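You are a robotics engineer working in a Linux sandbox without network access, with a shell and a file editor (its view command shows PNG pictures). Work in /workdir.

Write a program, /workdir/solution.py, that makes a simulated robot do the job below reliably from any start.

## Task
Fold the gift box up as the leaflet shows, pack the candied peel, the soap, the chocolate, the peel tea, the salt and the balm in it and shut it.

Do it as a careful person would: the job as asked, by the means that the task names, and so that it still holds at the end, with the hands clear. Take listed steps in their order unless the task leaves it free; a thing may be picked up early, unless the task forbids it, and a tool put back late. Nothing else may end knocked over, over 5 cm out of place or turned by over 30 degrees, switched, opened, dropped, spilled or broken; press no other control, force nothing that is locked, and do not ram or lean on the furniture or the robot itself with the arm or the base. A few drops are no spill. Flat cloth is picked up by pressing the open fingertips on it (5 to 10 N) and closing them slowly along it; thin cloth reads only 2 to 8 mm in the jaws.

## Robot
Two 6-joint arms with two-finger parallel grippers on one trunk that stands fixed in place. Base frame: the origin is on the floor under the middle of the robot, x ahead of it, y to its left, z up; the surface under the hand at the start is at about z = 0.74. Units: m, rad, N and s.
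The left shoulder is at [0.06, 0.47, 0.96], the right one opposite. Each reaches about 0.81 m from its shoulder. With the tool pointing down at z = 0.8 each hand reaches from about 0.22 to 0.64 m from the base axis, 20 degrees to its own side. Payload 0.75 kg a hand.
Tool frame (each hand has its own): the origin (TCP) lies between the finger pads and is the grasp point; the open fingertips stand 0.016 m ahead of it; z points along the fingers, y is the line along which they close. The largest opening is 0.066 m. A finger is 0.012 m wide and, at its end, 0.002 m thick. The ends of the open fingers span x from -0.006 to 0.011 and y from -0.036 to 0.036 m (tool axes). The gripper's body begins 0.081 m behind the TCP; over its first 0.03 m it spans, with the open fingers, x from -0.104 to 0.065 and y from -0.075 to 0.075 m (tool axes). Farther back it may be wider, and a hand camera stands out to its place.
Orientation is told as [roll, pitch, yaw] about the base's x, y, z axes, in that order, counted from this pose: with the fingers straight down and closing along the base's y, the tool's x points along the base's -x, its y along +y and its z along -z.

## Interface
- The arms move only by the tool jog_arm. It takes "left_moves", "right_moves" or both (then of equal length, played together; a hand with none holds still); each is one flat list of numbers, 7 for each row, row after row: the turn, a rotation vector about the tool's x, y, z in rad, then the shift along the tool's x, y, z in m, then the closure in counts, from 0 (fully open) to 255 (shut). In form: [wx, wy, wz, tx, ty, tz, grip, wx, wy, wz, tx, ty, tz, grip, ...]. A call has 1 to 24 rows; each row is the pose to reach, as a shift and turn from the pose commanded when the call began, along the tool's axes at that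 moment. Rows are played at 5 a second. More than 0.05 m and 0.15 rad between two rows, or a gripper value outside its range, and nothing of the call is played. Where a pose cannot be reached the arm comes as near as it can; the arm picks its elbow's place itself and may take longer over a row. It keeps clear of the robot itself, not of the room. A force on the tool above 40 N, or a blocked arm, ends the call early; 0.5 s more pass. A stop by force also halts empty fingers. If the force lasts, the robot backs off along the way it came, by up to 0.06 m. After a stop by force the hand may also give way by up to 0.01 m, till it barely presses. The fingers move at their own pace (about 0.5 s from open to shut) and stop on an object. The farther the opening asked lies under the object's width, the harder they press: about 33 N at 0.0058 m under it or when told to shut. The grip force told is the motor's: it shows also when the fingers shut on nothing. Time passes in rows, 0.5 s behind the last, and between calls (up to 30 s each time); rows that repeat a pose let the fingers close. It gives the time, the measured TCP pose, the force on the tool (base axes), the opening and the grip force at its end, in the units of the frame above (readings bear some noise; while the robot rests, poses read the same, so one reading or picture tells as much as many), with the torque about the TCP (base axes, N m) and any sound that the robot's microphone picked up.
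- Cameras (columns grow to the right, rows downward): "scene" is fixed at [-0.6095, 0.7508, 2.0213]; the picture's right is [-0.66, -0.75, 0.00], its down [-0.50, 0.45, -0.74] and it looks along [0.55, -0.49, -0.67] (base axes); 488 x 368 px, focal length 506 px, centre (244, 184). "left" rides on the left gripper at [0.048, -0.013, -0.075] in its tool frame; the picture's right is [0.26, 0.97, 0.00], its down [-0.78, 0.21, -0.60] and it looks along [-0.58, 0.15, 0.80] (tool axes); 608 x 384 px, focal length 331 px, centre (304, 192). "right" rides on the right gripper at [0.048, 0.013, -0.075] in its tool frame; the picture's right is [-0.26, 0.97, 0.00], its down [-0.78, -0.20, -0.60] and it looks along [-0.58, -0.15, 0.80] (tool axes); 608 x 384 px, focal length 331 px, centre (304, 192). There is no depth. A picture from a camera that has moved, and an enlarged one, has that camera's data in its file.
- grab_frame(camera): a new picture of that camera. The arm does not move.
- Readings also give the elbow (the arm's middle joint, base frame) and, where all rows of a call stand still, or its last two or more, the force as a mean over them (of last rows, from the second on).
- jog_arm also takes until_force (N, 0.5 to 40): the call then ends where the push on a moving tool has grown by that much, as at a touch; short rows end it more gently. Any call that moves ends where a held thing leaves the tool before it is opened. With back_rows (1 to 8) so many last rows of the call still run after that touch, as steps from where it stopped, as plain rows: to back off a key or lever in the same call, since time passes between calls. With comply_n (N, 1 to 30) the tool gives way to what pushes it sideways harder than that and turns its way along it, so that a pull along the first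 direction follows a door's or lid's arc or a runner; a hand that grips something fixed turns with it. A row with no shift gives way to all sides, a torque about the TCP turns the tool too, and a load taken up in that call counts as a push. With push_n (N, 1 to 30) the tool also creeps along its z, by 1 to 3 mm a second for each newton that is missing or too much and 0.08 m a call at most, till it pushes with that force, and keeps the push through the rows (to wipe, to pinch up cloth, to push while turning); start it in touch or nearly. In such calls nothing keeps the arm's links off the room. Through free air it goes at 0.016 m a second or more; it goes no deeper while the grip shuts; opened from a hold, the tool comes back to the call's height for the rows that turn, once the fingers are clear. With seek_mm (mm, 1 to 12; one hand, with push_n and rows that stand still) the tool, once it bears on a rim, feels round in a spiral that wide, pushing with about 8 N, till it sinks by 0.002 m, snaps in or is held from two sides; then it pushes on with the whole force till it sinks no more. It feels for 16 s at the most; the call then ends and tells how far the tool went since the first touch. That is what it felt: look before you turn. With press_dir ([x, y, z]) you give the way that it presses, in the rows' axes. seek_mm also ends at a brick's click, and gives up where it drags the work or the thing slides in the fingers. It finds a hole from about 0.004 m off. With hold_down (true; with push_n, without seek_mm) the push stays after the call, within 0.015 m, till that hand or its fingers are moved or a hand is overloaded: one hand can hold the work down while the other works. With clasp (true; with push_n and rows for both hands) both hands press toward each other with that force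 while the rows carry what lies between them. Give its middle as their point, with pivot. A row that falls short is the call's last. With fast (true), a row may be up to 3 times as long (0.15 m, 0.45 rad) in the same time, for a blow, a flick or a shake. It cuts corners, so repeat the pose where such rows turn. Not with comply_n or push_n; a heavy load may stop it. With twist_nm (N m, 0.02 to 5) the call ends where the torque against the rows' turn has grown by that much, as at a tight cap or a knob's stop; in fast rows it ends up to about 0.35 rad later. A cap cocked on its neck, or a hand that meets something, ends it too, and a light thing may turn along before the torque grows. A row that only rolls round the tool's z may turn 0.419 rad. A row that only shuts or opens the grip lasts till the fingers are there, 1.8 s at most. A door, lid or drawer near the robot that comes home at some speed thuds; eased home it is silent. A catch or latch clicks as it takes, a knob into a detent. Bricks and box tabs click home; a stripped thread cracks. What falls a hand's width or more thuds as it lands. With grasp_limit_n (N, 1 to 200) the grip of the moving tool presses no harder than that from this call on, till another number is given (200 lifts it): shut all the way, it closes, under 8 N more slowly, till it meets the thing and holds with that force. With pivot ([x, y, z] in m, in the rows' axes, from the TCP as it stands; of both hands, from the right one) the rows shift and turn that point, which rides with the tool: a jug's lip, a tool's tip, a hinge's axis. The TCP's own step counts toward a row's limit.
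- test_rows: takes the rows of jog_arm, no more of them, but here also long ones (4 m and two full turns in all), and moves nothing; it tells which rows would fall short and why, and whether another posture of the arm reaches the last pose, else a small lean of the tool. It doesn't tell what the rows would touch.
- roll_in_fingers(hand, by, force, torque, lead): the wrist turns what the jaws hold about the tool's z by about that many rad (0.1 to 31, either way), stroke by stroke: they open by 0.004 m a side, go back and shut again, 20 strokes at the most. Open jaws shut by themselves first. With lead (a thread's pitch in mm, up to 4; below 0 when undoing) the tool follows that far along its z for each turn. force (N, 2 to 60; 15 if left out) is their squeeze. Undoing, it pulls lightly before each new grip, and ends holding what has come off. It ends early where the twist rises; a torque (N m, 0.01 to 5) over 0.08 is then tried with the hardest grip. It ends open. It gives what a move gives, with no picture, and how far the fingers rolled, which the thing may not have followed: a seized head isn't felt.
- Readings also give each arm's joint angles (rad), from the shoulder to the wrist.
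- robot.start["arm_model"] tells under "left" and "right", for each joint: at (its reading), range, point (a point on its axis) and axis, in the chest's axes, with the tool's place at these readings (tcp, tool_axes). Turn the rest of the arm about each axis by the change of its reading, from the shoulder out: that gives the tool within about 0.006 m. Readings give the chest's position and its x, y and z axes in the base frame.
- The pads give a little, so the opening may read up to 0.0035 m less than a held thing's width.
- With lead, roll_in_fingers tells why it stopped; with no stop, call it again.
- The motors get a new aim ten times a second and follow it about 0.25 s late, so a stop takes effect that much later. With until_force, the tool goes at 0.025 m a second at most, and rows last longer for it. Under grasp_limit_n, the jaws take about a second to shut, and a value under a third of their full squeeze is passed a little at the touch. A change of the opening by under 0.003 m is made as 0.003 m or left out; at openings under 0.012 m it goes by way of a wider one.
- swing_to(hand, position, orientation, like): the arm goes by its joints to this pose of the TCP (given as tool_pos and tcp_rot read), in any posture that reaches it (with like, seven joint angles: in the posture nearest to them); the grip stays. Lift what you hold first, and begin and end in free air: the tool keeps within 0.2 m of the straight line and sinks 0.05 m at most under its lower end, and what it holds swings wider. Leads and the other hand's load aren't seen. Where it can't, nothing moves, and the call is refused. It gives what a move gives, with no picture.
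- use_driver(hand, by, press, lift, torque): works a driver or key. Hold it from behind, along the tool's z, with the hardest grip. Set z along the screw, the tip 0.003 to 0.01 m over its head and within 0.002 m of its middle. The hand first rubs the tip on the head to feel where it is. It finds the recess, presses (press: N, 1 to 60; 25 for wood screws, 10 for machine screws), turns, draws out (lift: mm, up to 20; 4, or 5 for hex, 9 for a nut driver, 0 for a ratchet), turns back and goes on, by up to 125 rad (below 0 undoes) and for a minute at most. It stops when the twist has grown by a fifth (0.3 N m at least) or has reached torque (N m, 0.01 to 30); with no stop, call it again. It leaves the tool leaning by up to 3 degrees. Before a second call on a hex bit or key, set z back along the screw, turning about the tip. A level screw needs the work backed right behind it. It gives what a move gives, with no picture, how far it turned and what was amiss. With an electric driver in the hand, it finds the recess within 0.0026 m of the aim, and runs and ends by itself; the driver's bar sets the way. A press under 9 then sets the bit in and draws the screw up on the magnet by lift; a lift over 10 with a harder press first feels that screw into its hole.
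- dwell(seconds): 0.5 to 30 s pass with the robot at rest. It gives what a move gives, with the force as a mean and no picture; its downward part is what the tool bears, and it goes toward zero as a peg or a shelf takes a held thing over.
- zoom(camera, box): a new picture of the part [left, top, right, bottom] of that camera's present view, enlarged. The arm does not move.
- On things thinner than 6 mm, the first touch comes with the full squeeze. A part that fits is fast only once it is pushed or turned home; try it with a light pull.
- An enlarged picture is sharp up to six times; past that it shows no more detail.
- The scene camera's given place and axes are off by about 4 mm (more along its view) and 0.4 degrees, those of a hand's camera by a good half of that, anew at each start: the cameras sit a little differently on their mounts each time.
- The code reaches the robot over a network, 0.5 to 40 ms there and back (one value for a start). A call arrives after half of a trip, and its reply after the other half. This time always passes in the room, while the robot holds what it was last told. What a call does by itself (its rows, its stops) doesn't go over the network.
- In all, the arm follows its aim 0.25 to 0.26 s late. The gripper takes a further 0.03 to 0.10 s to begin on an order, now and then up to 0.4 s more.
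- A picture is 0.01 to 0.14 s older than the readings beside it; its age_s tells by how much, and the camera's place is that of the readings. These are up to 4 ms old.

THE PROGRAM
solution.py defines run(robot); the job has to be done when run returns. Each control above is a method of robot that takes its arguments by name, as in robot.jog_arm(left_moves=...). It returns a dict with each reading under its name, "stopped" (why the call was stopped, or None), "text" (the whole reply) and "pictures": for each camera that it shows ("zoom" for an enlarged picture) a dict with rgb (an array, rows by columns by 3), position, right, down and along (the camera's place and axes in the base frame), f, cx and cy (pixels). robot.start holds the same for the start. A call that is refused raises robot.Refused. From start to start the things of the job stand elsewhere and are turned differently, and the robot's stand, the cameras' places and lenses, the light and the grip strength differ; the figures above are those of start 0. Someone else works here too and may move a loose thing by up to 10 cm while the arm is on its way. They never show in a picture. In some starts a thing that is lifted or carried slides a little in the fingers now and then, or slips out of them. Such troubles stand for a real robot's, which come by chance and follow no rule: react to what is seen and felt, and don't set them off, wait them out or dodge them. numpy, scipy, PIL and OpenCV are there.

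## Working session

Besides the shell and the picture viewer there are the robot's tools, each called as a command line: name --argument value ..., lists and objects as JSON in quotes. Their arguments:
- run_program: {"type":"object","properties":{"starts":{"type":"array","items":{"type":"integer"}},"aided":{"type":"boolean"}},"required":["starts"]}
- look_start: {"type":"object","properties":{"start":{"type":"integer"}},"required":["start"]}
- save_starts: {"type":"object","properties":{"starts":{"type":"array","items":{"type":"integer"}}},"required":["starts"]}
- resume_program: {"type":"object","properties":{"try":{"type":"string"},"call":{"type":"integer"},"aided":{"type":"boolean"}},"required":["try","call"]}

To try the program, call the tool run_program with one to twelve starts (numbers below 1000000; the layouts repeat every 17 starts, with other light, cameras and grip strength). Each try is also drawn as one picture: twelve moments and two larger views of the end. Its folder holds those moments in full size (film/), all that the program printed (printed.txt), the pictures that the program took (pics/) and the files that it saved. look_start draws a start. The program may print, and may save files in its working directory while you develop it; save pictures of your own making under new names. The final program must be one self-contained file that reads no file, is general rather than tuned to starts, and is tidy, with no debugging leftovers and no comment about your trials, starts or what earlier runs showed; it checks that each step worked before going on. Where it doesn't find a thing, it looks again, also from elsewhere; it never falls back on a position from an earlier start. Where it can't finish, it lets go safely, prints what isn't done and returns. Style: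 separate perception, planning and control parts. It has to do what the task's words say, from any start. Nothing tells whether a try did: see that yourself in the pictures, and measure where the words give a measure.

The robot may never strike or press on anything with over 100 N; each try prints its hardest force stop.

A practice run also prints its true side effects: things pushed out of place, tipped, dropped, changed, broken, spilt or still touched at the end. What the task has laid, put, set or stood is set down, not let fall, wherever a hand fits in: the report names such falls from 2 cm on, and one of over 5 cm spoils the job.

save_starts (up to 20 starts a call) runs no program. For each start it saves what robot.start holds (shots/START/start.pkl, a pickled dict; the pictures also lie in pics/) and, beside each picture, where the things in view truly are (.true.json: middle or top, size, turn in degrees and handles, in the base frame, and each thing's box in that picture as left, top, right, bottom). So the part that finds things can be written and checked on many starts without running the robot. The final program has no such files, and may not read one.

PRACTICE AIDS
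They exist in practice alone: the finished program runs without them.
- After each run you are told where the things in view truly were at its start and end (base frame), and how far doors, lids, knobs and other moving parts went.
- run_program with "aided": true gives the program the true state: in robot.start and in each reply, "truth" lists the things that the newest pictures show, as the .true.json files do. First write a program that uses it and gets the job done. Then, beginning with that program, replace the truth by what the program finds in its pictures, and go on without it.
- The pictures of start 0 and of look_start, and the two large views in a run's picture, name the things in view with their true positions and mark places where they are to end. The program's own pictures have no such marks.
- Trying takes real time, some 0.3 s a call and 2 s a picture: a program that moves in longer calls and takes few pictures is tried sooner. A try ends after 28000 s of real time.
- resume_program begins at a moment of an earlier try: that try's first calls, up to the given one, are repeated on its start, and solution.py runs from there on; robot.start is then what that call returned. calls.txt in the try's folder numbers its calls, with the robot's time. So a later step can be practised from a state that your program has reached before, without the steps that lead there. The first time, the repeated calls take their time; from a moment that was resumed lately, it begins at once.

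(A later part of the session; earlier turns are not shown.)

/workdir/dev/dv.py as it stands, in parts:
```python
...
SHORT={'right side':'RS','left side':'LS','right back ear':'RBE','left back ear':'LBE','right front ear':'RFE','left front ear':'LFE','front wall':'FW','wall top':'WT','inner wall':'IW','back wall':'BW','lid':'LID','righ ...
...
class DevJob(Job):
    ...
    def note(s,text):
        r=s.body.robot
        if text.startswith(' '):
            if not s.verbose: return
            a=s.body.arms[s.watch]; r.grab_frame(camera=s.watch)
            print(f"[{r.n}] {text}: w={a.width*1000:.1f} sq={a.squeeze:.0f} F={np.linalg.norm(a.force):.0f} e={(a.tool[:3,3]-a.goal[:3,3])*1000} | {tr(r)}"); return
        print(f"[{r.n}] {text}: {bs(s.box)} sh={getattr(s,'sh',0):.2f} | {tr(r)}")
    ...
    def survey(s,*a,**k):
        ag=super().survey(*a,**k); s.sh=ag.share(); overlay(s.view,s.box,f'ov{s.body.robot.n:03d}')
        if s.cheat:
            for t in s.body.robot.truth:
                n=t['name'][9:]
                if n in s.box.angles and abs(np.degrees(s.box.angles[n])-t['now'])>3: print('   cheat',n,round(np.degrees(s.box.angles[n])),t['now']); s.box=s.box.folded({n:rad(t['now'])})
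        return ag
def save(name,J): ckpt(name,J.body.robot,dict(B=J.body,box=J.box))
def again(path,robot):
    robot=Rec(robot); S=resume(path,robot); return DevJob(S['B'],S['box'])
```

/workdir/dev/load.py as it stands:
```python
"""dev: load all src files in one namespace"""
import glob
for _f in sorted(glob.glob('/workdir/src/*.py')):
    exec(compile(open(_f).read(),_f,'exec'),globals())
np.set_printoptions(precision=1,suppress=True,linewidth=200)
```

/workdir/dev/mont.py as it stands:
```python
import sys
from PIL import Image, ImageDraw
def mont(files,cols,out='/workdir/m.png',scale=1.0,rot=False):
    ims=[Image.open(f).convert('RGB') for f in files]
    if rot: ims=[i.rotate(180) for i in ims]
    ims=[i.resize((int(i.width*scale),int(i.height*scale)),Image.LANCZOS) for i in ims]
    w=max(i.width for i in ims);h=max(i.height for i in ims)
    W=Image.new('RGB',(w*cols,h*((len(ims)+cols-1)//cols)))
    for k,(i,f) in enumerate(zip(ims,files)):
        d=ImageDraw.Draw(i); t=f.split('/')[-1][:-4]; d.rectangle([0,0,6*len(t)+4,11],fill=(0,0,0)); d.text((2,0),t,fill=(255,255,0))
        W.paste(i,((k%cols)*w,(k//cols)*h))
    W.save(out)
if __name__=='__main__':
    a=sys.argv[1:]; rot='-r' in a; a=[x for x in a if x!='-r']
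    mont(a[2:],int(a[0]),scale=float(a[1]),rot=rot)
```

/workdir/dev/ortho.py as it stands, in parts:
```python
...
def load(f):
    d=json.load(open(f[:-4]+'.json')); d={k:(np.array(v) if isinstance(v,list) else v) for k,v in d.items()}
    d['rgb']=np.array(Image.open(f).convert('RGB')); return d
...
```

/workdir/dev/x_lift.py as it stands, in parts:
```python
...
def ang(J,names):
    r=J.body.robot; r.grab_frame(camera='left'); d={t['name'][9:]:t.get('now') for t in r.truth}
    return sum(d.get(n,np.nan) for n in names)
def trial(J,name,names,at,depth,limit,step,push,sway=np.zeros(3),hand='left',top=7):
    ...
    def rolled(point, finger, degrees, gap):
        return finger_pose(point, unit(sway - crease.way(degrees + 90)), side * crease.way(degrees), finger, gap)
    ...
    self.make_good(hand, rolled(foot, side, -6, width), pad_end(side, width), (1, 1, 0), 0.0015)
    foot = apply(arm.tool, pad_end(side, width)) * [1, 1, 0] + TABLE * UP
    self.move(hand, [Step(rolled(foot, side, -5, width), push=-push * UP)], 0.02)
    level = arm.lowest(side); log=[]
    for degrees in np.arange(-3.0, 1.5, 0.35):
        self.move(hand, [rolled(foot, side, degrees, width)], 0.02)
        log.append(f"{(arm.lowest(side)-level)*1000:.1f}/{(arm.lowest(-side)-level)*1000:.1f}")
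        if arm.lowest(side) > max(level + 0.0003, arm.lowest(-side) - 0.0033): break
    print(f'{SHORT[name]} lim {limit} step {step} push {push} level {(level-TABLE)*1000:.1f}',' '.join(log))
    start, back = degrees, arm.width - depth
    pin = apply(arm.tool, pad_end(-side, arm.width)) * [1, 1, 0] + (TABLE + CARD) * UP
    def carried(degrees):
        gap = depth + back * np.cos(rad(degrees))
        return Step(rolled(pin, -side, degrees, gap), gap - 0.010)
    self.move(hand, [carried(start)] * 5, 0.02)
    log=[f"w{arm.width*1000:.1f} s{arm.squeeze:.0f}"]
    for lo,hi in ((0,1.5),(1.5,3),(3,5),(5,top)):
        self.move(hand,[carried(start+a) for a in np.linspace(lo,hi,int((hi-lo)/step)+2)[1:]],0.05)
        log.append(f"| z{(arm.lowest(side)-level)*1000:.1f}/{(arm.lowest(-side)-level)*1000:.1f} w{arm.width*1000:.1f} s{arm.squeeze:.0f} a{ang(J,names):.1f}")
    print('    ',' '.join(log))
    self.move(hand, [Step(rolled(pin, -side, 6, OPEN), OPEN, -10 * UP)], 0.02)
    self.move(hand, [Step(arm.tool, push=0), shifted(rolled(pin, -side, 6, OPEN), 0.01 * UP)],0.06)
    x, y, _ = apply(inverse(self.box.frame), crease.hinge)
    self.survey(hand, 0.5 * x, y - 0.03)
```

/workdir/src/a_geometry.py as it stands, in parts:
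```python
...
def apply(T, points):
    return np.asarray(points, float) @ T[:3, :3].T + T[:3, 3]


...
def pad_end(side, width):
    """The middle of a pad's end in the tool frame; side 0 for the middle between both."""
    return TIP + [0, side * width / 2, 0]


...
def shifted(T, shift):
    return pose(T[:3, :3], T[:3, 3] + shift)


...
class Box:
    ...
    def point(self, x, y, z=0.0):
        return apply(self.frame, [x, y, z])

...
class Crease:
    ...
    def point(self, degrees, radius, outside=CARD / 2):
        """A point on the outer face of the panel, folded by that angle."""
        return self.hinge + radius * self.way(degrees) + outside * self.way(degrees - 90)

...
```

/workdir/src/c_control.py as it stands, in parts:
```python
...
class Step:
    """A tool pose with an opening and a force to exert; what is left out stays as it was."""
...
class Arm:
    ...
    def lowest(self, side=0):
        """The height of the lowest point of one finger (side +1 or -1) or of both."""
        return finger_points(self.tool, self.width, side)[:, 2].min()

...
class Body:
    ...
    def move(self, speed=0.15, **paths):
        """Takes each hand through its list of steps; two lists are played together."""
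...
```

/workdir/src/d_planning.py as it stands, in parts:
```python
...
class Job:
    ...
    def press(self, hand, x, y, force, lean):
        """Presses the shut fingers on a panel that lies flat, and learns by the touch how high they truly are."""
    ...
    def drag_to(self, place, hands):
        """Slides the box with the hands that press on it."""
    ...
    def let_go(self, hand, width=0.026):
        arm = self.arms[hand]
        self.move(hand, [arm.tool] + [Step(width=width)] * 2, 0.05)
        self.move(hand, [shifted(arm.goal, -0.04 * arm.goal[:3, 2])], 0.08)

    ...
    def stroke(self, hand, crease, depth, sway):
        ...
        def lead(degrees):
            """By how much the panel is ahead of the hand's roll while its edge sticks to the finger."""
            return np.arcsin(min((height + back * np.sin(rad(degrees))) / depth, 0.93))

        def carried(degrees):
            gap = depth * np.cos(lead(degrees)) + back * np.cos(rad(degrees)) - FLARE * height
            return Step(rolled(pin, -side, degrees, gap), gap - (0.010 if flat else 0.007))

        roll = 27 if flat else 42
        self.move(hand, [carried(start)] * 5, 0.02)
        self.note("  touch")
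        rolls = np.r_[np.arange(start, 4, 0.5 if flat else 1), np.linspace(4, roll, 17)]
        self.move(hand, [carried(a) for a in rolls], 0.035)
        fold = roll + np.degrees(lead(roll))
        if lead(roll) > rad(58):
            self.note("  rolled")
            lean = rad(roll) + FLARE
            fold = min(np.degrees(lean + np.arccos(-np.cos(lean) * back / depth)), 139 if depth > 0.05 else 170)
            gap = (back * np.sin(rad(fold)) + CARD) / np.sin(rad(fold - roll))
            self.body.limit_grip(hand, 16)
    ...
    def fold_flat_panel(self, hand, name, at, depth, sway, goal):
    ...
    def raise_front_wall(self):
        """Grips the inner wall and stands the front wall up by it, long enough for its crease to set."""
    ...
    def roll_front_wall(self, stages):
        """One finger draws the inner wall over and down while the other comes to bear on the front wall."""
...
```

resume_program --try "032_start11" --call 653 --aided true

```text
start 11: the program ran to its end; ended at 1013 s after 38 calls; force stops 0; side effects: none; picture: runs/033_start11/film.png
truly, at the start (base frame, m): gift box middle [0.399, 0.06, 0.741], turned 14.0 degrees; candied peel middle [0.353, -0.23, 0.749], turned -71.0 degrees; gift box inside top [0.398, 0.061, 0.743], turned 14.0 degrees; soap middle [0.479, -0.242, 0.749], turned -123.0 degrees; chocolate middle [0.572, -0.156, 0.748], turned -77.0 degrees; peel tea middle [0.299, -0.372, 0.749], turned -97.0 degrees; salt middle [0.419, -0.365, 0.749], turned -114.0 degrees; balm middle [0.607, -0.331, 0.748], turned -76.0 degrees; gift box left side middle [0.278, 0.029, 0.741], turned to 0.0 degrees (shut 90.0, open 0.0); gift box left front ear middle [0.305, -0.075, 0.741],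 turned to -0.0 degrees (shut 90.0, open 0.0); gift box left back ear middle [0.252, 0.133, 0.741], turned to 0.0 degrees (shut 90.0, open 0.0); gift box front wall middle [0.426, -0.046, 0.741], turned to -0.0 degrees (shut 90.0, open 0.0); gift box wall top middle [0.433, -0.076, 0.741], turned to -0.0 degrees (shut 90.0, open 0.0); gift box back wall middle [0.372, 0.166, 0.741], turned to -0.0 degrees (shut 90.0, open 0.0); gift box inner wall middle [0.441, -0.106, 0.741], turned to -0.0 degrees (shut 90.0, open 0.0); gift box left lid wing middle [0.236, 0.242, 0.741], turned to 0.0 degrees (shut 90.0, open 0.0)
truly, at the end (base frame, m): gift box middle [0.372, 0.046, 0.742], turned 1.0 degrees; candied peel middle [0.353, -0.23, 0.749], turned -71.0 degrees; gift box inside top [0.372, 0.048, 0.743], turned 1.0 degrees; chocolate middle [0.572, -0.156, 0.748], turned -77.0 degrees; salt middle [0.419, -0.365, 0.749], turned -114.0 degrees; balm middle [0.607, -0.331, 0.748], turned -76.0 degrees; gift box inner wall middle [0.374, -0.044, 0.801], turned to 72.6 degrees (shut 90.0, open 0.0); gift box wall top middle [0.374, -0.069, 0.788], turned to 34.6 degrees (shut 90.0, open 0.0); gift box left front ear middle [0.301, -0.038, 0.773], turned to 80.1 degrees (shut 90.0, open 0.0); gift box front wall middle [0.374, -0.052, 0.763], turned to 52.1 degrees (shut 90.0, open 0.0); gift box left side middle [0.271, 0.045, 0.769], turned to 80.5 degrees (shut 90.0, open 0.0); gift box lid flap middle [0.366, 0.359, 0.742], turned to 0.0 degrees (shut 90.0, open 0.0); gift box right side middle [0.474, 0.048, 0.769], turned to 79.1 degrees (shut 90.0, open 0.0); gift box left back ear middle [0.298, 0.131, 0.773], turned to 75.6 degrees (shut 90.0, open 0.0);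 gift box lid middle [0.368, 0.26, 0.741], turned to 0.0 degrees (shut 90.0, open 0.0); gift box left lid wing middle [0.255, 0.261, 0.742], turned to 0.1 degrees (shut 90.0, open 0.0)
truly, parts that move: gift box left side turns from 90 (shut) to 0 (open) degrees: 0 at the start, 0 to 88 on the way, 80.5 at the end; gift box left front ear turns from 90 (shut) to 0 (open) degrees: -0 at the start, -0 to 90 on the way, 80.1 at the end; gift box left back ear turns from 90 (shut) to 0 (open) degrees: 0 at the start, 0 to 75.6 on the way, 75.6 at the end; gift box front wall turns from 90 (shut) to 0 (open) degrees: -0 at the start, -0 to 90.5 on the way, 52.1 at the end; gift box wall top turns from 90 (shut) to 0 (open) degrees: -0 at the start, -0 to 60.9 on the way, 34.6 at the end; gift box back wall turns from 90 (shut) to 0 (open) degrees: -0 at the start, -0 to -0 on the way, -0 at the end; gift box inner wall turns from 90 (shut) to 0 (open) degrees: -0 at the start, -0 to 121.2 on the way, 72.6 at the end; gift box left lid wing turns from 90 (shut) to 0 (open) degrees: 0 at the start, 0 to 0.1 on the way, 0.1 at the end
[656]   loose: w=8.8 sq=9 F=1 e=[-0.1  0.1  0.1] | box [0.371, 0.047, 0.741] y2 t0 RS=88 LS=88 LBE=76 RFE=90 LFE=90 FW=90 WT=60 IW=119
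[661]   near: w=8.8 sq=8 F=11 e=[-0.   0.4  0.1] | box [0.372, 0.047, 0.741] y1 t0 RS=88 LS=88 LBE=76 RFE=90 LFE=90 FW=90 WT=60 IW=119
[665]   press 4 [-70.9 -78.9  61.5] [-0.1 -2.6  4.4]: w=8.8 sq=9 F=12 e=[-0.   0.4  0.1] | box [0.372, 0.047, 0.741] y1 t0 RS=88 LS=88 LBE=76 LFE=90 FW=90 WT=60 IW=119
[667]   press 8 [-70.9 -78.8  61.3] [1.3 1.1 8.8]: w=8.8 sq=8 F=12 e=[0.1 0.4 0.1] | box [0.372, 0.047, 0.741] y1 t0 RS=88 LS=88 LBE=76 LFE=90 FW=90 WT=60 IW=119
[669]   press 12 [-70.9 -78.8  61.2] [ 1.5 -4.7 11.2]: w=8.8 sq=8 F=11 e=[ 0.1  0.4 -0. ] | box [0.372, 0.047, 0.741] y1 t0 RS=88 LS=88 LBE=76 LFE=90 FW=90 WT=61 IW=119
[671]   press 16 [-70.9 -78.8  61.2] [ 2.1 -4.6 14.4]: w=8.8 sq=8 F=12 e=[ 0.1  0.4 -0. ] | box [0.372, 0.047, 0.741] y1 t0 RS=88 LS=88 LBE=76 LFE=90 FW=90 WT=61 IW=119
[673]   press 20 [-70.9 -78.7  61.1] [ 2.5 -3.4 14.9]: w=8.8 sq=8 F=12 e=[ 0.1  0.4 -0. ] | box [0.372, 0.047, 0.741] y1 t0 RS=88 LS=88 LBE=76 LFE=90 FW=90 WT=61 IW=119
[675]   press 24 [-70.9 -78.7  61.1] [ 2.3 -3.8 14.2]: w=8.8 sq=8 F=12 e=[ 0.1  0.4 -0. ] | box [0.372, 0.047, 0.741] y1 t0 RS=88 LS=88 LBE=76 LFE=90 FW=90 WT=61 IW=119
[679]   squeeze: w=8.4 sq=24 F=3 e=[-0.   0.4 -0. ] | box [0.372, 0.047, 0.741] y1 t0 RS=88 LS=88 LBE=76 LFE=90 FW=90 WT=61 IW=119
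[681]   off: w=8.4 sq=24 F=3 e=[-0.   0.4  0.1] | box [0.372, 0.047, 0.741] y1 t0 RS=88 LS=88 LBE=76 LFE=90 FW=90 WT=61 IW=119
[691] roll: (379.5,45.9,2.5) RS=90 LS=90 RBE=75 LBE=75 RFE=90 LFE=90 FW=90 WT=90 IW=90 sh=0.52 | box [0.372, 0.046, 0.742] y1 t0 RS=79 LS=80 LBE=76 LFE=80 FW=52 WT=35 IW=73
CKPT rolled 691
```

```bash
cd /workdir && python3 - <<'EOF'
import json,glob
seen={}
for f in sorted(glob.glob('shots/*/pics/*.true.json')):
    d=json.load(open(f)); d=d if isinstance(d,list) else d.get('things',d)
    for t in d:
        if t['name'].startswith('gift') and t['name'] not in seen: seen[t['name']]=t
for n,t in seen.items(): print({k:v for k,v in t.items() if k not in('box','centre','yaw','tilt')})
EOF
ls runs/033_start11/pics/*left.png; python3 dev/mont.py 2 1.0 $(ls runs/033_start11/pics/*left.png)
```

```text
{'name': 'gift box', 'size': [0.193, 0.163, 0.003], 'foot_top_z': [0.74, 0.743]}
{'name': 'gift box inside', 'top': [0.389, 0.056, 0.743], 'size': [0.166, 0.126]}
{'name': 'gift box left side', 'moves': 'turns', 'axis': [-0.08, 1.0, 0.0], 'pivot': [0.293, 0.046, 0.741], 'now': -0.0, 'shut_open': [90.0, 0.0]}
{'name': 'gift box front wall', 'moves': 'turns', 'axis': [-1.0, -0.08, 0.0], 'pivot': [0.396, -0.027, 0.741], 'now': -0.0, 'shut_open': [90.0, 0.0]}
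{'name': 'gift box left front ear', 'handles': [[0.287, -0.085, 0.741]], 'moves': 'turns', 'axis': [-1.0, -0.08, 0.0], 'pivot': [0.271, -0.034, 0.741], 'now': -0.0, 'shut_open': [90.0, 0.0]}
{'name': 'gift box wall top', 'moves': 'turns', 'axis': [-1.0, -0.08, 0.0], 'pivot': [0.4, -0.082, 0.741], 'now': -0.0, 'shut_open': [90.0, 0.0]}
{'name': 'gift box back wall', 'moves': 'turns', 'axis': [1.0, 0.08, 0.0], 'pivot': [0.382, 0.136, 0.741], 'now': -0.0, 'shut_open': [90.0, 0.0]}
{'name': 'gift box inner wall', 'handles': [[0.405, -0.134, 0.741]], 'moves': 'turns', 'axis': [-1.0, -0.08, 0.0], 'pivot': [0.401, -0.088, 0.741], 'now': -0.0, 'shut_open': [90.0, 0.0]}
{'name': 'gift box left back ear', 'handles': [[0.265, 0.175, 0.741]], 'moves': 'turns', 'axis': [1.0, 0.08, 0.0], 'pivot': [0.258, 0.122, 0.741], 'now': 0.0, 'shut_open': [90.0, 0.0]}
{'name': 'gift box right side', 'moves': 'turns', 'axis': [0.08, -1.0, 0.0], 'pivot': [0.485, 0.063, 0.741], 'now': 0.0, 'shut_open': [90.0, 0.0]}
{'name': 'gift box left lid wing', 'handles': [[0.249, 0.221, 0.741]], 'moves': 'turns', 'axis': [-0.19, 0.98, 0.0], 'pivot': [0.29, 0.213, 0.741], 'now': 0.0, 'shut_open': [90.0, 0.0]}
{'name': 'gift box right front ear', 'handles': [[0.507, -0.115, 0.741]], 'moves': 'turns', 'axis': [-0.96, 0.28, 0.0], 'pivot': [0.526, -0.066, 0.741], 'now': -0.0, 'shut_open': [90.0, 0.0]}
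{'name': 'gift box lid', 'moves': 'turns', 'axis': [0.83, 0.56, 0.0], 'pivot': [0.345, 0.161, 0.741], 'now': -0.0, 'shut_open': [90.0, 0.0]}
runs/033_start11/pics/724_left.png
runs/033_start11/pics/739_left.png
```

View /workdir/m.png

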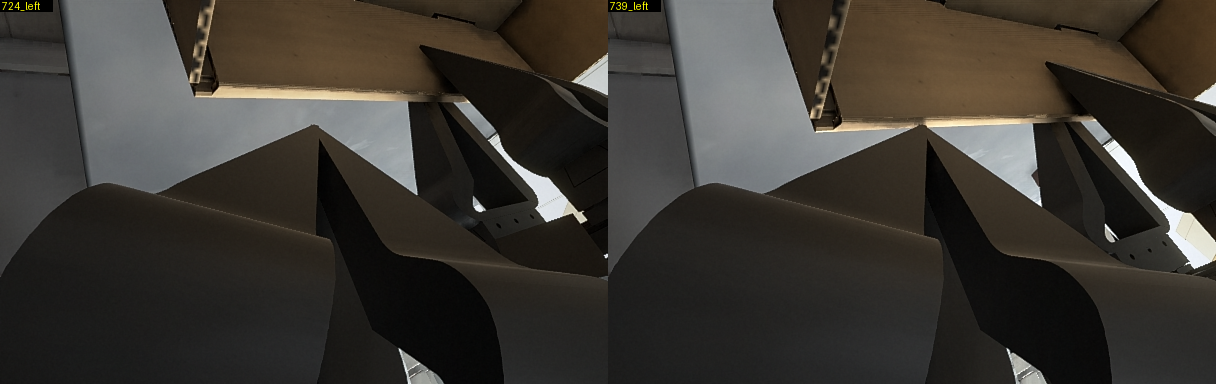

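```bash
cd /workdir && python3 - <<'EOF'
from PIL import Image, ImageEnhance
im=Image.open('runs/033_start11/pics/739_left.png').convert('RGB'); im=im.point(lambda v:min(255,int(255*(v/255)**0.6)))
W=Image.new('RGB',(1400,600))
W.paste(im.crop((170,70,270,145)).resize((700,525),Image.BICUBIC),(0,0)); W.paste(im.crop((420,0,540,90)).resize((700,525),Image.BICUBIC),(700,0)); W.save('m.png')
EOF
```

```text
(no output)
```

View /workdir/m.png

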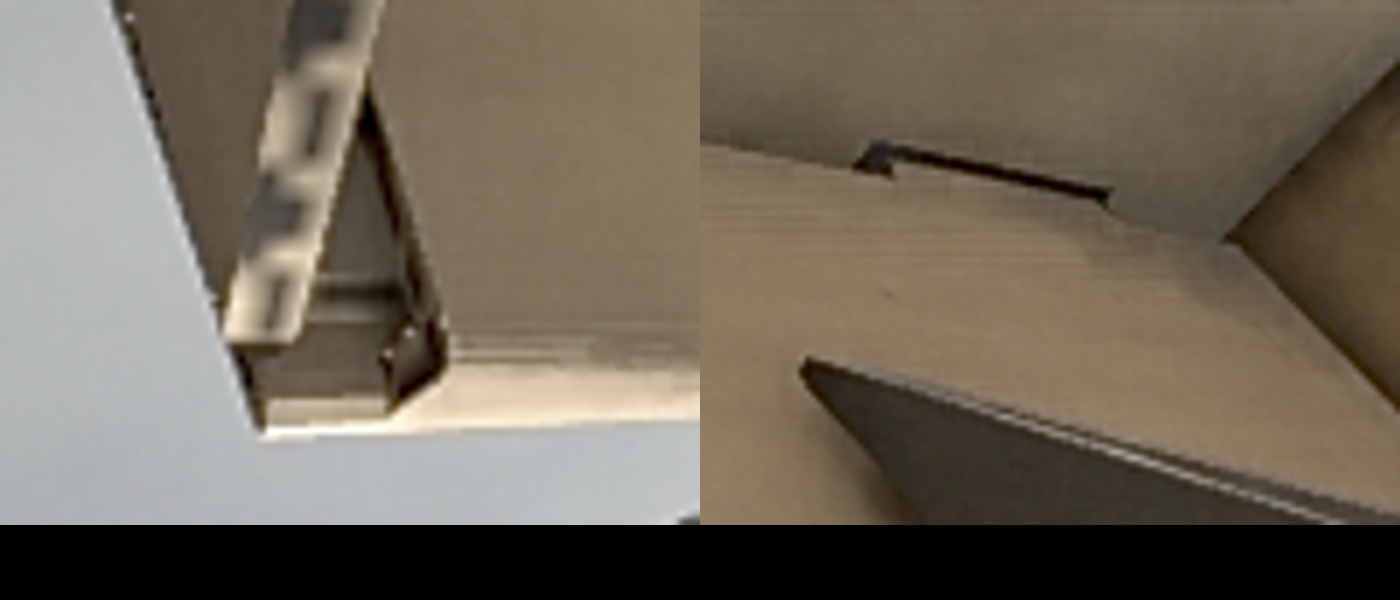

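```bash
cd /workdir && cat > solution.py <<'EOF'
import sys; sys.path.insert(0,'/workdir/dev')
from dv import *
def run(robot):
    J=again('025_start11/sq',robot); J.verbose=False; Z=np.zeros(3)
    J.press('left',0,0.04,16,35); J.drag_to(vec(0.38,0.19,J.box.place[2]),['left']); J.survey('left',0,-0.05)
    J.fold_flat_panel('left','wall top',0.0,0.058,Z,28)
    J.press('left',0,0.04,16,35); J.drag_to(vec(0.37,0.045,J.box.place[2]),['left'])
    J.survey('right',0,-0.1,'wall top'); J.note('seen'); save('held',J)
    J.watch='right'; J.verbose=True
    J.raise_front_wall(); save('raised',J)
    st=[(47,9,21,0.028,0.03,0.015),(47,9,21,0.028,0.03,0),(72,14,28,0.028,0.02,0),(86,20,40,0.028,0.012,0),(87,30,60,0.028,0.005,0),(88,40,72,0.028,0.001,0),(90,55,82,0.029,0,0),(90,70,90,0.030,0,0),(90,82,90,0.031,0,0),(90,90,90,0.032,0,0)]
    J.roll_front_wall(st); save('sq',J)
    J.move("right", [Step(push=0)]); J.let_go("right", 0.04)
    J.survey('right',0,-0.05); J.note('roll')
EOF
```

```text
(no output)
```

resume_program --try "025_start11" --call 69 --aided true

```text
start 11: the program crashed; ended at 436 s after 189 calls; force stops 0; side effects: none; picture: runs/034_start11/film.png
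truly, at the start (base frame, m): gift box middle [0.399, 0.06, 0.741], turned 14.0 degrees; candied peel middle [0.353, -0.23, 0.749], turned -71.0 degrees; gift box inside top [0.398, 0.061, 0.743], turned 14.0 degrees; soap middle [0.479, -0.242, 0.749], turned -123.0 degrees; chocolate middle [0.572, -0.156, 0.748], turned -77.0 degrees; peel tea middle [0.299, -0.372, 0.749], turned -97.0 degrees; salt middle [0.419, -0.365, 0.749], turned -114.0 degrees; balm middle [0.607, -0.331, 0.748], turned -76.0 degrees; gift box left side middle [0.278, 0.029, 0.741], turned to 0.0 degrees (shut 90.0, open 0.0); gift box left front ear middle [0.305, -0.075, 0.741], turned to -0.0 degrees (shut 90.0, open 0.0); gift box left back ear middle [0.252, 0.133, 0.741], turned to 0.0 degrees (shut 90.0, open 0.0); gift box front wall middle [0.426, -0.046, 0.741], turned to -0.0 degrees (shut 90.0, open 0.0); gift box wall top middle [0.433, -0.076, 0.741], turned to -0.0 degrees (shut 90.0, open 0.0); gift box back wall middle [0.372, 0.166, 0.741], turned to -0.0 degrees (shut 90.0, open 0.0); gift box inner wall middle [0.441, -0.106, 0.741], turned to -0.0 degrees (shut 90.0, open 0.0); gift box left lid wing middle [0.236, 0.242, 0.741], turned to 0.0 degrees (shut 90.0, open 0.0)
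truly, at the end (base frame, m): gift box middle [0.382, 0.262, 0.742], turned -1.0 degrees; candied peel middle [0.353, -0.23, 0.749], turned -71.0 degrees; gift box inside top [0.382, 0.264, 0.743], turned -1.0 degrees; soap middle [0.479, -0.242, 0.749], turned -123.0 degrees; chocolate middle [0.572, -0.156, 0.748], turned -77.0 degrees; peel tea middle [0.299, -0.372, 0.749], turned -97.0 degrees; salt middle [0.419, -0.365, 0.749], turned -114.0 degrees; gift box inner wall middle [0.379, 0.098, 0.76], turned to 26.3 degrees (shut 90.0, open 0.0); gift box wall top middle [0.38, 0.122, 0.742], turned to 12.7 degrees (shut 90.0, open 0.0); gift box front wall middle [0.38, 0.153, 0.742], turned to -0.0 degrees (shut 90.0, open 0.0); gift box left front ear middle [0.256, 0.156, 0.742], turned to 0.0 degrees (shut 90.0, open 0.0); gift box left side middle [0.258, 0.264, 0.742], turned to 0.0 degrees (shut 90.0, open 0.0); gift box right front ear middle [0.504, 0.152, 0.742], turned to 0.0 degrees (shut 90.0, open 0.0); gift box right side middle [0.506, 0.26, 0.742], turned to 0.0 degrees (shut 90.0, open 0.0); gift box back wall middle [0.384, 0.371, 0.741], turned to 0.0 degrees (shut 90.0, open 0.0); gift box left back ear middle [0.26, 0.372, 0.742], turned to 0.0 degrees (shut 90.0, open 0.0)
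truly, parts that move: gift box left side turns from 90 (shut) to 0 (open) degrees: 0 at the start, 0 to 0 on the way, 0 at the end; gift box left front ear turns from 90 (shut) to 0 (open) degrees: -0 at the start, -0 to -0 on the way, 0 at the end; gift box left back ear turns from 90 (shut) to 0 (open) degrees: 0 at the start, 0 to 0 on the way, 0 at the end; gift box front wall turns from 90 (shut) to 0 (open) degrees: -0 at the start, -0.1 to -0 on the way, -0 at the end; gift box wall top turns from 90 (shut) to 0 (open) degrees: -0 at the start, -0 to 28.5 on the way, 12.7 at the end; gift box back wall turns from 90 (shut) to 0 (open) degrees: -0 at the start, -0 to -0 on the way, 0 at the end; gift box inner wall turns from 90 (shut) to 0 (open) degrees: -0 at the start, -1.2 to 53.7 on the way, 26.3 at the end; gift box left lid wing turns from 90 (shut) to 0 (open) degrees: 0 at the start, 0 to 0.1 on the way, 0.1 at the end
[107] wall top 14: (381.1,198.4,3.5)  sh=0.99 | box [0.381, 0.201, 0.742] y4 t0 
[135] wall top 14: (381.1,204.2,3.5)  sh=1.00 | box [0.381, 0.207, 0.742] y4 t0 WT=1 IW=-1
[161] wall top 14: (381.3,212.9,3.6)  sh=0.99 | box [0.381, 0.216, 0.742] y4 t0 WT=1 IW=-1
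[184] wall top 14: (381.0,226.6,2.8)  sh=0.99 | box [0.381, 0.23, 0.742] y3 t0 WT=2 IW=-1
[209] wall top 14: (383.2,239.5,2.2) WT=4 sh=0.97 | box [0.383, 0.242, 0.742] y2 t0 WT=5 IW=-1
[227] wall top 25: (383.3,243.9,0.9) WT=16 sh=1.00 | box [0.383, 0.247, 0.742] y1 t0 WT=8 IW=10
[243] wall top 34: (383.4,250.1,-0.2) WT=26 sh=0.99 | box [0.383, 0.253, 0.742] y0 t0 WT=12 IW=17
[258] wall top 43: (382.4,259.3,-1.2) WT=36 sh=0.99 | box [0.382, 0.262, 0.742] y-1 t0 WT=13 IW=26
Traceback (most recent call last):
  File "solution.py", line 6, in run
    J.fold_flat_panel('left','wall top',0.0,0.058,Z,28)
    ~~~~~~~~~~~~~~~~~^^^^^^^^^^^^^^^^^^^^^^^^^^^^^^^^^^
  File "/workdir/src/d_planning.py", line 267, in fold_flat_panel
    raise Failed(f"the {name} would not fold")
load.Failed: the wall top would not fold
```

```bash
cd /workdir && python3 - <<'EOF'
s=open('dev/x_lift.py').read()
s=s.replace("top=7):","top=27,lead=0.010):").replace("gap - 0.010)","max(gap - lead,0))")
s=s.replace("for lo,hi in ((0,1.5),(1.5,3),(3,5),(5,top)):","for lo,hi in ((0,5),(5,9),(9,13),(13,17),(17,22),(22,28)):")
s=s.replace("int((hi-lo)/step)+2","int((hi-lo)/(step if lo else 0.5))+2")
s=s.replace("""log.append(f"| z{(arm.lowest(side)-level)*1000:.1f}/{(arm.lowest(-side)-level)*1000:.1f} w{arm.width*1000:.1f} s{arm.squeeze:.0f} a{ang(J,names):.1f}")""",
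"""a=ang(J,names); P=apply(arm.tool,pad_end(side,arm.width)); log.append(f"| a{a:.0f} slip{(np.degrees(np.arctan2(P[2]-level-0.0013,(P-crease.hinge)@crease.out))-a):.1f} w{arm.width*1000:.1f} s{arm.squeeze:.0f}")""")
s=s.replace("    self.move(hand, [Step(rolled(pin, -side, 6, OPEN), OPEN, -10 * UP)], 0.02)","    self.move(hand, [Step(rolled(pin, -side, 27, OPEN), OPEN, -10 * UP)], 0.02)")
s=s.replace("shifted(rolled(pin, -side, 6, OPEN), 0.01 * UP)","shifted(rolled(pin, -side, 27, OPEN), 0.01 * UP)")
s=s.replace("self.survey(hand, 0.5 * x, y - 0.03)","self.survey(hand, 0.5 * x, y - 0.03,name); self.note(name)")
s=s.replace("print(f'{SHORT[name]} lim {limit} step {step} push {push} level {(level-TABLE)*1000:.1f}',' '.join(log))","print(f'{SHORT[name]} lim {limit} step {step} push {push} level {(level-TABLE)*1000:.1f}',log[-1])")
open('dev/x_lift.py','w').write(s)
EOF
cat > solution.py <<'EOF'
import sys; sys.path.insert(0,'/workdir/dev')
from x_lift import *
def run(robot):
    J=again('034_start11/x',robot) if False else again('025_start11/sq',robot); J.verbose=False; Z=np.zeros(3)
    J.press('left',0,0.04,16,35); J.drag_to(vec(0.40,0.15,J.box.place[2]),['left']); J.survey('left',0,-0.05); save('flat',J)
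    trial(J,'wall top',('wall top','inner wall'),0,0.058,8,1.4,15)
    trial(J,'left side',('left side',),0.03,0.0547,8,1.4,15)
    trial(J,'right side',('right side',),0.03,0.0547,12,1.4,17,lead=0.07)
EOF
```

```text
(no output)
```

resume_program --try "025_start11" --call 69 --aided true

```text
start 11: the program crashed; ended at 138 s after 14 calls; force stops 0; side effects: none; picture: runs/035_start11/film.png
truly, at the start (base frame, m): gift box middle [0.399, 0.06, 0.741], turned 14.0 degrees; candied peel middle [0.353, -0.23, 0.749], turned -71.0 degrees; gift box inside top [0.398, 0.061, 0.743], turned 14.0 degrees; soap middle [0.479, -0.242, 0.749], turned -123.0 degrees; chocolate middle [0.572, -0.156, 0.748], turned -77.0 degrees; peel tea middle [0.299, -0.372, 0.749], turned -97.0 degrees; salt middle [0.419, -0.365, 0.749], turned -114.0 degrees; balm middle [0.607, -0.331, 0.748], turned -76.0 degrees; gift box left side middle [0.278, 0.029, 0.741], turned to 0.0 degrees (shut 90.0, open 0.0); gift box left front ear middle [0.305, -0.075, 0.741], turned to -0.0 degrees (shut 90.0, open 0.0); gift box left back ear middle [0.252, 0.133, 0.741], turned to 0.0 degrees (shut 90.0, open 0.0); gift box front wall middle [0.426, -0.046, 0.741], turned to -0.0 degrees (shut 90.0, open 0.0); gift box wall top middle [0.433, -0.076, 0.741], turned to -0.0 degrees (shut 90.0, open 0.0); gift box back wall middle [0.372, 0.166, 0.741], turned to -0.0 degrees (shut 90.0, open 0.0); gift box inner wall middle [0.441, -0.106, 0.741], turned to -0.0 degrees (shut 90.0, open 0.0); gift box left lid wing middle [0.236, 0.242, 0.741], turned to 0.0 degrees (shut 90.0, open 0.0)
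truly, at the end (base frame, m): gift box middle [0.401, 0.149, 0.742], turned 3.0 degrees; candied peel middle [0.353, -0.23, 0.749], turned -71.0 degrees; gift box inside top [0.401, 0.15, 0.743], turned 3.0 degrees; soap middle [0.479, -0.242, 0.749], turned -123.0 degrees; chocolate middle [0.572, -0.156, 0.748], turned -77.0 degrees; peel tea middle [0.299, -0.372, 0.749], turned -97.0 degrees; salt middle [0.419, -0.365, 0.749], turned -114.0 degrees; gift box left side middle [0.277, 0.143, 0.742], turned to 0.0 degrees (shut 90.0, open 0.0); gift box back wall middle [0.396, 0.258, 0.742], turned to 0.0 degrees (shut 90.0, open 0.0); gift box front wall middle [0.406, 0.04, 0.742], turned to 0.0 degrees (shut 90.0, open 0.0); gift box left back ear middle [0.272, 0.251, 0.742], turned to 0.0 degrees (shut 90.0, open 0.0); gift box left front ear middle [0.282, 0.036, 0.742], turned to 0.0 degrees (shut 90.0, open 0.0); gift box wall top middle [0.407, 0.009, 0.742], turned to -0.0 degrees (shut 90.0, open 0.0); gift box right side middle [0.525, 0.154, 0.742], turned to 0.0 degrees (shut 90.0, open 0.0); gift box inner wall middle [0.408, -0.022, 0.742], turned to -0.0 degrees (shut 90.0, open 0.0); gift box right back ear middle [0.52, 0.262, 0.742], turned to 0.0 degrees (shut 90.0, open 0.0)
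truly, parts that move: gift box left side turns from 90 (shut) to 0 (open) degrees: 0 at the start, 0 to 0 on the way, 0 at the end; gift box left front ear turns from 90 (shut) to 0 (open) degrees: -0 at the start, -0 to -0 on the way, 0 at the end; gift box left back ear turns from 90 (shut) to 0 (open) degrees: 0 at the start, 0 to 0 on the way, 0 at the end; gift box front wall turns from 90 (shut) to 0 (open) degrees: -0 at the start, -0 to -0 on the way, 0 at the end; gift box wall top turns from 90 (shut) to 0 (open) degrees: -0 at the start, -0 to -0 on the way, -0 at the end; gift box back wall turns from 90 (shut) to 0 (open) degrees: -0 at the start, -0 to -0 on the way, 0 at the end; gift box inner wall turns from 90 (shut) to 0 (open) degrees: -0 at the start, -0 to -0 on the way, -0 at the end; gift box left lid wing turns from 90 (shut) to 0 (open) degrees: 0 at the start, 0 to 0.1 on the way, 0.1 at the end
CKPT flat 82
Traceback (most recent call last):
  File "solution.py", line 6, in run
    trial(J,'wall top',('wall top','inner wall'),0,0.058,8,1.4,15)
    ~~~~~^^^^^^^^^^^^^^^^^^^^^^^^^^^^^^^^^^^^^^^^^^^^^^^^^^^^^^^^^
  File "/workdir/dev/x_lift.py", line 13, in trial
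    self.land(hand, rolled(foot, side, -6, width), width, 3)
    ~~~~~~~~~^^^^^^^^^^^^^^^^^^^^^^^^^^^^^^^^^^^^^^^^^^^^^^^
  File "/workdir/src/d_planning.py", line 249, in land
    self.go_over(hand, T, width)
    ~~~~~~~~~~~~^^^^^^^^^^^^^^^^
  File "/workdir/src/d_planning.py", line 47, in go_over
    self.body.travel(hand, arm.joints(shifted(T, UP * max(TABLE + height - T[2, 3], 0))), width)
                           ~~~~~~~~~~^^^^^^^^^^^^^^^^^^^^^^^^^^^^^^^^^^^^^^^^^^^^^^^^^^^
  File "/workdir/src/c_control.py", line 103, in joints
    raise Failed(f"the {self.hand} hand cannot reach {np.round(T[:3, 3], 3)}")
load.Failed: the left hand cannot reach [ 0.4 -0.   0.9]
```

```bash
cd /workdir && sed -i "s/vec(0.40,0.15,/vec(0.385,0.19,/" solution.py && cat > /tmp/filter.txt <<'EOF'
x
EOF
echo ok
```

```text
ok
```

resume_program --try "025_start11" --call 69 --aided true

```text
start 11: the program ran to its end; ended at 239 s after 122 calls; force stops 0; side effects: none; picture: runs/036_start11/film.png
truly, at the start (base frame, m): gift box middle [0.399, 0.06, 0.741], turned 14.0 degrees; candied peel middle [0.353, -0.23, 0.749], turned -71.0 degrees; gift box inside top [0.398, 0.061, 0.743], turned 14.0 degrees; soap middle [0.479, -0.242, 0.749], turned -123.0 degrees; chocolate middle [0.572, -0.156, 0.748], turned -77.0 degrees; peel tea middle [0.299, -0.372, 0.749], turned -97.0 degrees; salt middle [0.419, -0.365, 0.749], turned -114.0 degrees; balm middle [0.607, -0.331, 0.748], turned -76.0 degrees; gift box left side middle [0.278, 0.029, 0.741], turned to 0.0 degrees (shut 90.0, open 0.0); gift box left front ear middle [0.305, -0.075, 0.741], turned to -0.0 degrees (shut 90.0, open 0.0); gift box left back ear middle [0.252, 0.133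, 0.741], turned to 0.0 degrees (shut 90.0, open 0.0); gift box front wall middle [0.426, -0.046, 0.741], turned to -0.0 degrees (shut 90.0, open 0.0); gift box wall top middle [0.433, -0.076, 0.741], turned to -0.0 degrees (shut 90.0, open 0.0); gift box back wall middle [0.372, 0.166, 0.741], turned to -0.0 degrees (shut 90.0, open 0.0); gift box inner wall middle [0.441, -0.106, 0.741], turned to -0.0 degrees (shut 90.0, open 0.0); gift box left lid wing middle [0.236, 0.242, 0.741], turned to 0.0 degrees (shut 90.0, open 0.0)
truly, at the end (base frame, m): gift box middle [0.331, 0.196, 0.742], turned 3.0 degrees; candied peel middle [0.353, -0.23, 0.749], turned -71.0 degrees; gift box inside top [0.33, 0.197, 0.743], turned 3.0 degrees; soap middle [0.479, -0.242, 0.749], turned -123.0 degrees; chocolate middle [0.572, -0.156, 0.748], turned -77.0 degrees; peel tea middle [0.299, -0.372, 0.749], turned -97.0 degrees; salt middle [0.419, -0.365, 0.749], turned -114.0 degrees; balm middle [0.607, -0.331, 0.748], turned -76.0 degrees; gift box right side middle [0.455, 0.202, 0.742], turned to -0.0 degrees (shut 90.0, open 0.0); gift box back wall middle [0.325, 0.305, 0.742], turned to 0.0 degrees (shut 90.0, open 0.0); gift box right back ear middle [0.449, 0.31, 0.742], turned to 0.1 degrees (shut 90.0, open 0.0); gift box front wall middle [0.337, 0.087, 0.742], turned to -0.0 degrees (shut 90.0, open 0.0); gift box right front ear middle [0.46, 0.095, 0.742], turned to 0.0 degrees (shut 90.0, open 0.0); gift box left side middle [0.207, 0.189, 0.742], turned to 0.0 degrees (shut 90.0, open 0.0); gift box lid middle [0.319, 0.409, 0.742], turned to -0.0 degrees (shut 90.0, open 0.0); gift box wall top middle [0.338, 0.056, 0.742], turned to 1.0 degrees (shut 90.0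, open 0.0)
truly, parts that move: gift box left side turns from 90 (shut) to 0 (open) degrees: 0 at the start, 0 to 0 on the way, 0 at the end; gift box left front ear turns from 90 (shut) to 0 (open) degrees: -0 at the start, -0 to -0 on the way, 0 at the end; gift box left back ear turns from 90 (shut) to 0 (open) degrees: 0 at the start, 0 to 0 on the way, 0 at the end; gift box front wall turns from 90 (shut) to 0 (open) degrees: -0 at the start, -0 to -0 on the way, -0 at the end; gift box wall top turns from 90 (shut) to 0 (open) degrees: -0 at the start, -0 to 16.8 on the way, 1 at the end; gift box back wall turns from 90 (shut) to 0 (open) degrees: -0 at the start, -0 to -0 on the way, 0 at the end; gift box inner wall turns from 90 (shut) to 0 (open) degrees: -0 at the start, -0.9 to 14.5 on the way, -0.8 at the end; gift box left lid wing turns from 90 (shut) to 0 (open) degrees: 0 at the start, 0 to 0.1 on the way, 0.1 at the end
CKPT flat 82
WT lim 8 step 1.4 push 15 level -0.1 0.8/3.3
     w64.9 s7 | a5 slip-0.6 w64.7 s7 | a10 slip0.1 w64.5 s6 | a15 slip0.3 w64.3 s6 | a20 slip0.7 w63.8 s6 | a25 slip0.7 w63.4 s6 | a31 slip1.5 w60.3 s5
[119] wall top: (386.6,191.6,3.1)  sh=0.99 | box [0.387, 0.195, 0.742] y3 t0 WT=1 IW=-1
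LS lim 8 step 1.4 push 15 level 3.1 0.5/1.5
     w56.9 s0 | a0 slip5.0 w56.9 s0 | a0 slip8.6 w56.9 s0 | a0 slip13.3 w56.9 s0 | a0 slip17.6 w56.9 s0 | a0 slip23.9 w56.9 s0 | a0 slip30.2 w54.0 s0
[149] left side: (386.8,192.8,3.1) LS=5 sh=0.99 | box [0.387, 0.195, 0.742] y3 t0 WT=1
RS lim 12 step 1.4 push 17 level 0.6 0.4/3.1
     w34.9 s0 | a0 slip22.1 w0.0 s3 | a0 slip52.0 w0.0 s2 | a0 slip105.3 w0.0 s2 | a0 slip149.3 w0.0 s1 | a0 slip134.7 w0.0 s2 | a0 slip127.9 w0.0 s2
[191] right side: (330.5,193.1,3.0) LS=5 sh=1.00 | box [0.331, 0.196, 0.742] y3 t0 WT=1
```

```bash
cd /workdir && sed -i 's/roll = 27 if flat else 42/roll = 42/; s/np.linspace(4, roll, 17)\]/np.linspace(4, roll, 26 if flat else 17)]/' src/d_planning.py
cat > solution.py <<'EOF'
import sys; sys.path.insert(0,'/workdir/dev')
from dv import *
def run(robot):
    J=again('036_start11/flat',robot); J.verbose=False; Z=np.zeros(3)
    J.fold_flat_panel('left','wall top',0.0,0.058,Z,26)
    J.press('left',0,0.04,16,35); J.drag_to(vec(0.37,0.045,J.box.place[2]),['left'])
    J.survey('right',0,-0.1,'wall top'); J.note('seen'); save('held',J)
    J.watch='right'; J.verbose=True
    J.raise_front_wall(); save('raised',J)
    st=[(47,9,21,0.028,0.03,0.015),(47,9,21,0.028,0.03,0),(72,14,28,0.028,0.02,0),(86,20,40,0.028,0.012,0),(87,30,60,0.028,0.005,0),(88,40,72,0.028,0.001,0),(90,55,82,0.029,0,0),(90,70,90,0.030,0,0),(90,82,90,0.031,0,0),(90,90,90,0.032,0,0)]
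    J.roll_front_wall(st); save('sq',J)
    J.move("right", [Step(push=0)]); J.let_go("right", 0.04)
    J.survey('right',0,-0.05); J.note('roll')
EOF
```

```text
(no output)
```

resume_program --try "036_start11" --call 82 --aided true

```text
start 11: the program ran to its end; ended at 407 s after 174 calls; force stops 0; side effects: gift box is still touched; picture: runs/037_start11/film.png
truly, at the start (base frame, m): gift box middle [0.399, 0.06, 0.741], turned 14.0 degrees; candied peel middle [0.353, -0.23, 0.749], turned -71.0 degrees; gift box inside top [0.398, 0.061, 0.743], turned 14.0 degrees; soap middle [0.479, -0.242, 0.749], turned -123.0 degrees; chocolate middle [0.572, -0.156, 0.748], turned -77.0 degrees; peel tea middle [0.299, -0.372, 0.749], turned -97.0 degrees; salt middle [0.419, -0.365, 0.749], turned -114.0 degrees; balm middle [0.607, -0.331, 0.748], turned -76.0 degrees; gift box left side middle [0.278, 0.029, 0.741], turned to 0.0 degrees (shut 90.0, open 0.0); gift box left front ear middle [0.305, -0.075, 0.741], turned to -0.0 degrees (shut 90.0, open 0.0); gift box left back ear middle [0.252, 0.133, 0.741], turned to 0.0 degrees (shut 90.0, open 0.0); gift box front wall middle [0.426, -0.046, 0.741], turned to -0.0 degrees (shut 90.0, open 0.0); gift box wall top middle [0.433, -0.076, 0.741], turned to -0.0 degrees (shut 90.0, open 0.0); gift box back wall middle [0.372, 0.166, 0.741], turned to -0.0 degrees (shut 90.0, open 0.0); gift box inner wall middle [0.441, -0.106, 0.741], turned to -0.0 degrees (shut 90.0, open 0.0); gift box left lid wing middle [0.236, 0.242, 0.741], turned to 0.0 degrees (shut 90.0, open 0.0)
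truly, at the end (base frame, m): gift box middle [0.364, 0.042, 0.741], turned 3.0 degrees; candied peel middle [0.353, -0.23, 0.749], turned -71.0 degrees; gift box inside top [0.364, 0.043, 0.743], turned 3.0 degrees; soap middle [0.479, -0.242, 0.749], turned -123.0 degrees; chocolate middle [0.572, -0.156, 0.748], turned -77.0 degrees; salt middle [0.419, -0.365, 0.749], turned -114.0 degrees; balm middle [0.607, -0.331, 0.748], turned -76.0 degrees; gift box back wall middle [0.357, 0.151, 0.741], turned to 0.0 degrees (shut 90.0, open 0.0); gift box inner wall middle [0.369, -0.035, 0.81], turned to 18.9 degrees (shut 90.0, open 0.0); gift box right side middle [0.488, 0.049, 0.742], turned to 0.1 degrees (shut 90.0, open 0.0); gift box right back ear middle [0.481, 0.156, 0.742], turned to 1.3 degrees (shut 90.0, open 0.0); gift box wall top middle [0.37, -0.06, 0.794], turned to 67.2 degrees (shut 90.0, open 0.0); gift box left side middle [0.24, 0.034, 0.742], turned to 0.1 degrees (shut 90.0, open 0.0); gift box left back ear middle [0.234, 0.141, 0.742], turned to 1.3 degrees (shut 90.0, open 0.0); gift box front wall middle [0.37, -0.051, 0.767], turned to 65.2 degrees (shut 90.0, open 0.0); gift box lid middle [0.351, 0.254, 0.741], turned to -0.0 degrees (shut 90.0, open 0.0)
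truly, parts that move: gift box left side turns from 90 (shut) to 0 (open) degrees: 0 at the start, 0 to 0.1 on the way, 0.1 at the end; gift box left front ear turns from 90 (shut) to 0 (open) degrees: -0 at the start, -0 to -0 on the way, 0 at the end; gift box left back ear turns from 90 (shut) to 0 (open) degrees: 0 at the start, 0 to 1.3 on the way, 1.3 at the end; gift box front wall turns from 90 (shut) to 0 (open) degrees: -0 at the start, -0.1 to 113.7 on the way, 65.2 at the end; gift box wall top turns from 90 (shut) to 0 (open) degrees: -0 at the start, -0 to 115.3 on the way, 67.2 at the end; gift box back wall turns from 90 (shut) to 0 (open) degrees: -0 at the start, -0 to 0.3 on the way, 0 at the end; gift box inner wall turns from 90 (shut) to 0 (open) degrees: -0 at the start, -1.3 to 40.5 on the way, 18.9 at the end; gift box left lid wing turns from 90 (shut) to 0 (open) degrees: 0 at the start, 0 to 0.1 on the way, 0.1 at the end
[111] wall top 24: (386.5,191.8,3.0)  sh=1.00 | box [0.387, 0.195, 0.742] y3 t0 WT=2 IW=-1
[138] wall top 24: (385.7,201.9,2.5) WT=2 sh=1.00 | box [0.386, 0.205, 0.742] y3 t0 WT=3 IW=-1
[163] wall top 24: (387.2,213.7,2.1) WT=15 sh=1.00 | box [0.387, 0.216, 0.742] y2 t0 WT=9 IW=8
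[177] wall top 33: (386.5,220.6,1.3) WT=24 sh=1.00 | box [0.386, 0.223, 0.742] y2 t0 WT=13 IW=13
  STOP 185 stopped in row 22 (left hand): the held thing left the tool; the commanded pose is now the measured one
[194] wall top 40: (384.8,232.3,0.6) WT=32 sh=0.99 | box [0.384, 0.235, 0.742] y1 t0 WT=15 IW=19
[208] seen: (364.3,38.2,3.4) WT=32 sh=0.98 | box [0.365, 0.041, 0.741] y4 t0 WT=15 IW=18
CKPT held 208
[214]   gripped: w=4.2 sq=24 F=9 e=[ 0.4  1.9 -0.7] | box [0.365, 0.041, 0.741] y4 t0 WT=12 IW=17
[221]   raised: w=2.1 sq=20 F=7 e=[ 2.3 -3.9 -4.3] | box [0.364, 0.042, 0.742] y3 t0 RBE=1 LBE=1 FW=88 WT=10 IW=9
CKPT raised 224
[228]   ready: w=65.9 sq=0 F=7 e=[-0.2  1.4 -0. ] | box [0.364, 0.042, 0.741] y3 t0 RBE=1 LBE=1 FW=49 WT=12 IW=14
[230]   formed (47, 9, 21): w=65.9 sq=0 F=6 e=[ 1.3 -0.9 -1.7] | box [0.364, 0.042, 0.741] y3 t0 RBE=1 LBE=1 FW=49 WT=12 IW=14
[232]   formed (72, 14, 28): w=65.9 sq=0 F=8 e=[0.6 0.9 0.8] | box [0.364, 0.042, 0.741] y3 t0 RBE=1 LBE=1 FW=73 WT=17 IW=20
[234]   formed (86, 20, 40): w=65.9 sq=0 F=8 e=[1.2 1.  2.6] | box [0.364, 0.042, 0.741] y3 t0 RBE=1 LBE=1 FW=90 WT=20 IW=23
[236]   formed (87, 30, 60): w=52.5 sq=1 F=1 e=[1.2 5.6 6.9] | box [0.364, 0.042, 0.741] y3 t0 RBE=1 LBE=1 FW=96 WT=28 IW=32
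[238]   formed (88, 40, 72): w=40.9 sq=2 F=4 e=[ 0.9 10.1 13.2] | box [0.364, 0.042, 0.741] y3 t0 RBE=1 LBE=1 FW=101 WT=30 IW=35
[240]   formed (90, 55, 82): w=30.9 sq=4 F=10 e=[ 0.4 15.9 16.1] | box [0.364, 0.042, 0.741] y3 t0 RBE=1 LBE=1 FW=109 WT=36 IW=39
[242]   formed (90, 70, 90): w=21.8 sq=9 F=11 e=[-0.1 20.8 21.3] | box [0.364, 0.042, 0.741] y3 t0 RBE=1 LBE=1 FW=112 WT=42 IW=40
[244]   formed (90, 82, 90): w=14.3 sq=7 F=12 e=[-0.4 22.  21.1] | box [0.364, 0.042, 0.741] y3 t0 RBE=1 LBE=1 FW=114 WT=72 IW=33
[246]   formed (90, 90, 90): w=12.8 sq=13 F=17 e=[-0.3 19.7 23.5] | box [0.364, 0.042, 0.741] y3 t0 RBE=1 LBE=1 FW=108 WT=89 IW=32
[249]   squeezed: w=8.8 sq=24 F=21 e=[ 0.  16.8 23.7] | box [0.364, 0.042, 0.741] y3 t0 RBE=1 LBE=1 FW=107 WT=114 IW=14
CKPT sq 249
[256] roll: (370.4,25.1,3.5) RS=90 LS=90 RFE=90 LFE=90 FW=90 WT=90 IW=90 sh=0.73 | box [0.364, 0.042, 0.741] y3 t0 RBE=1 LBE=1 FW=65 WT=67 IW=19
```

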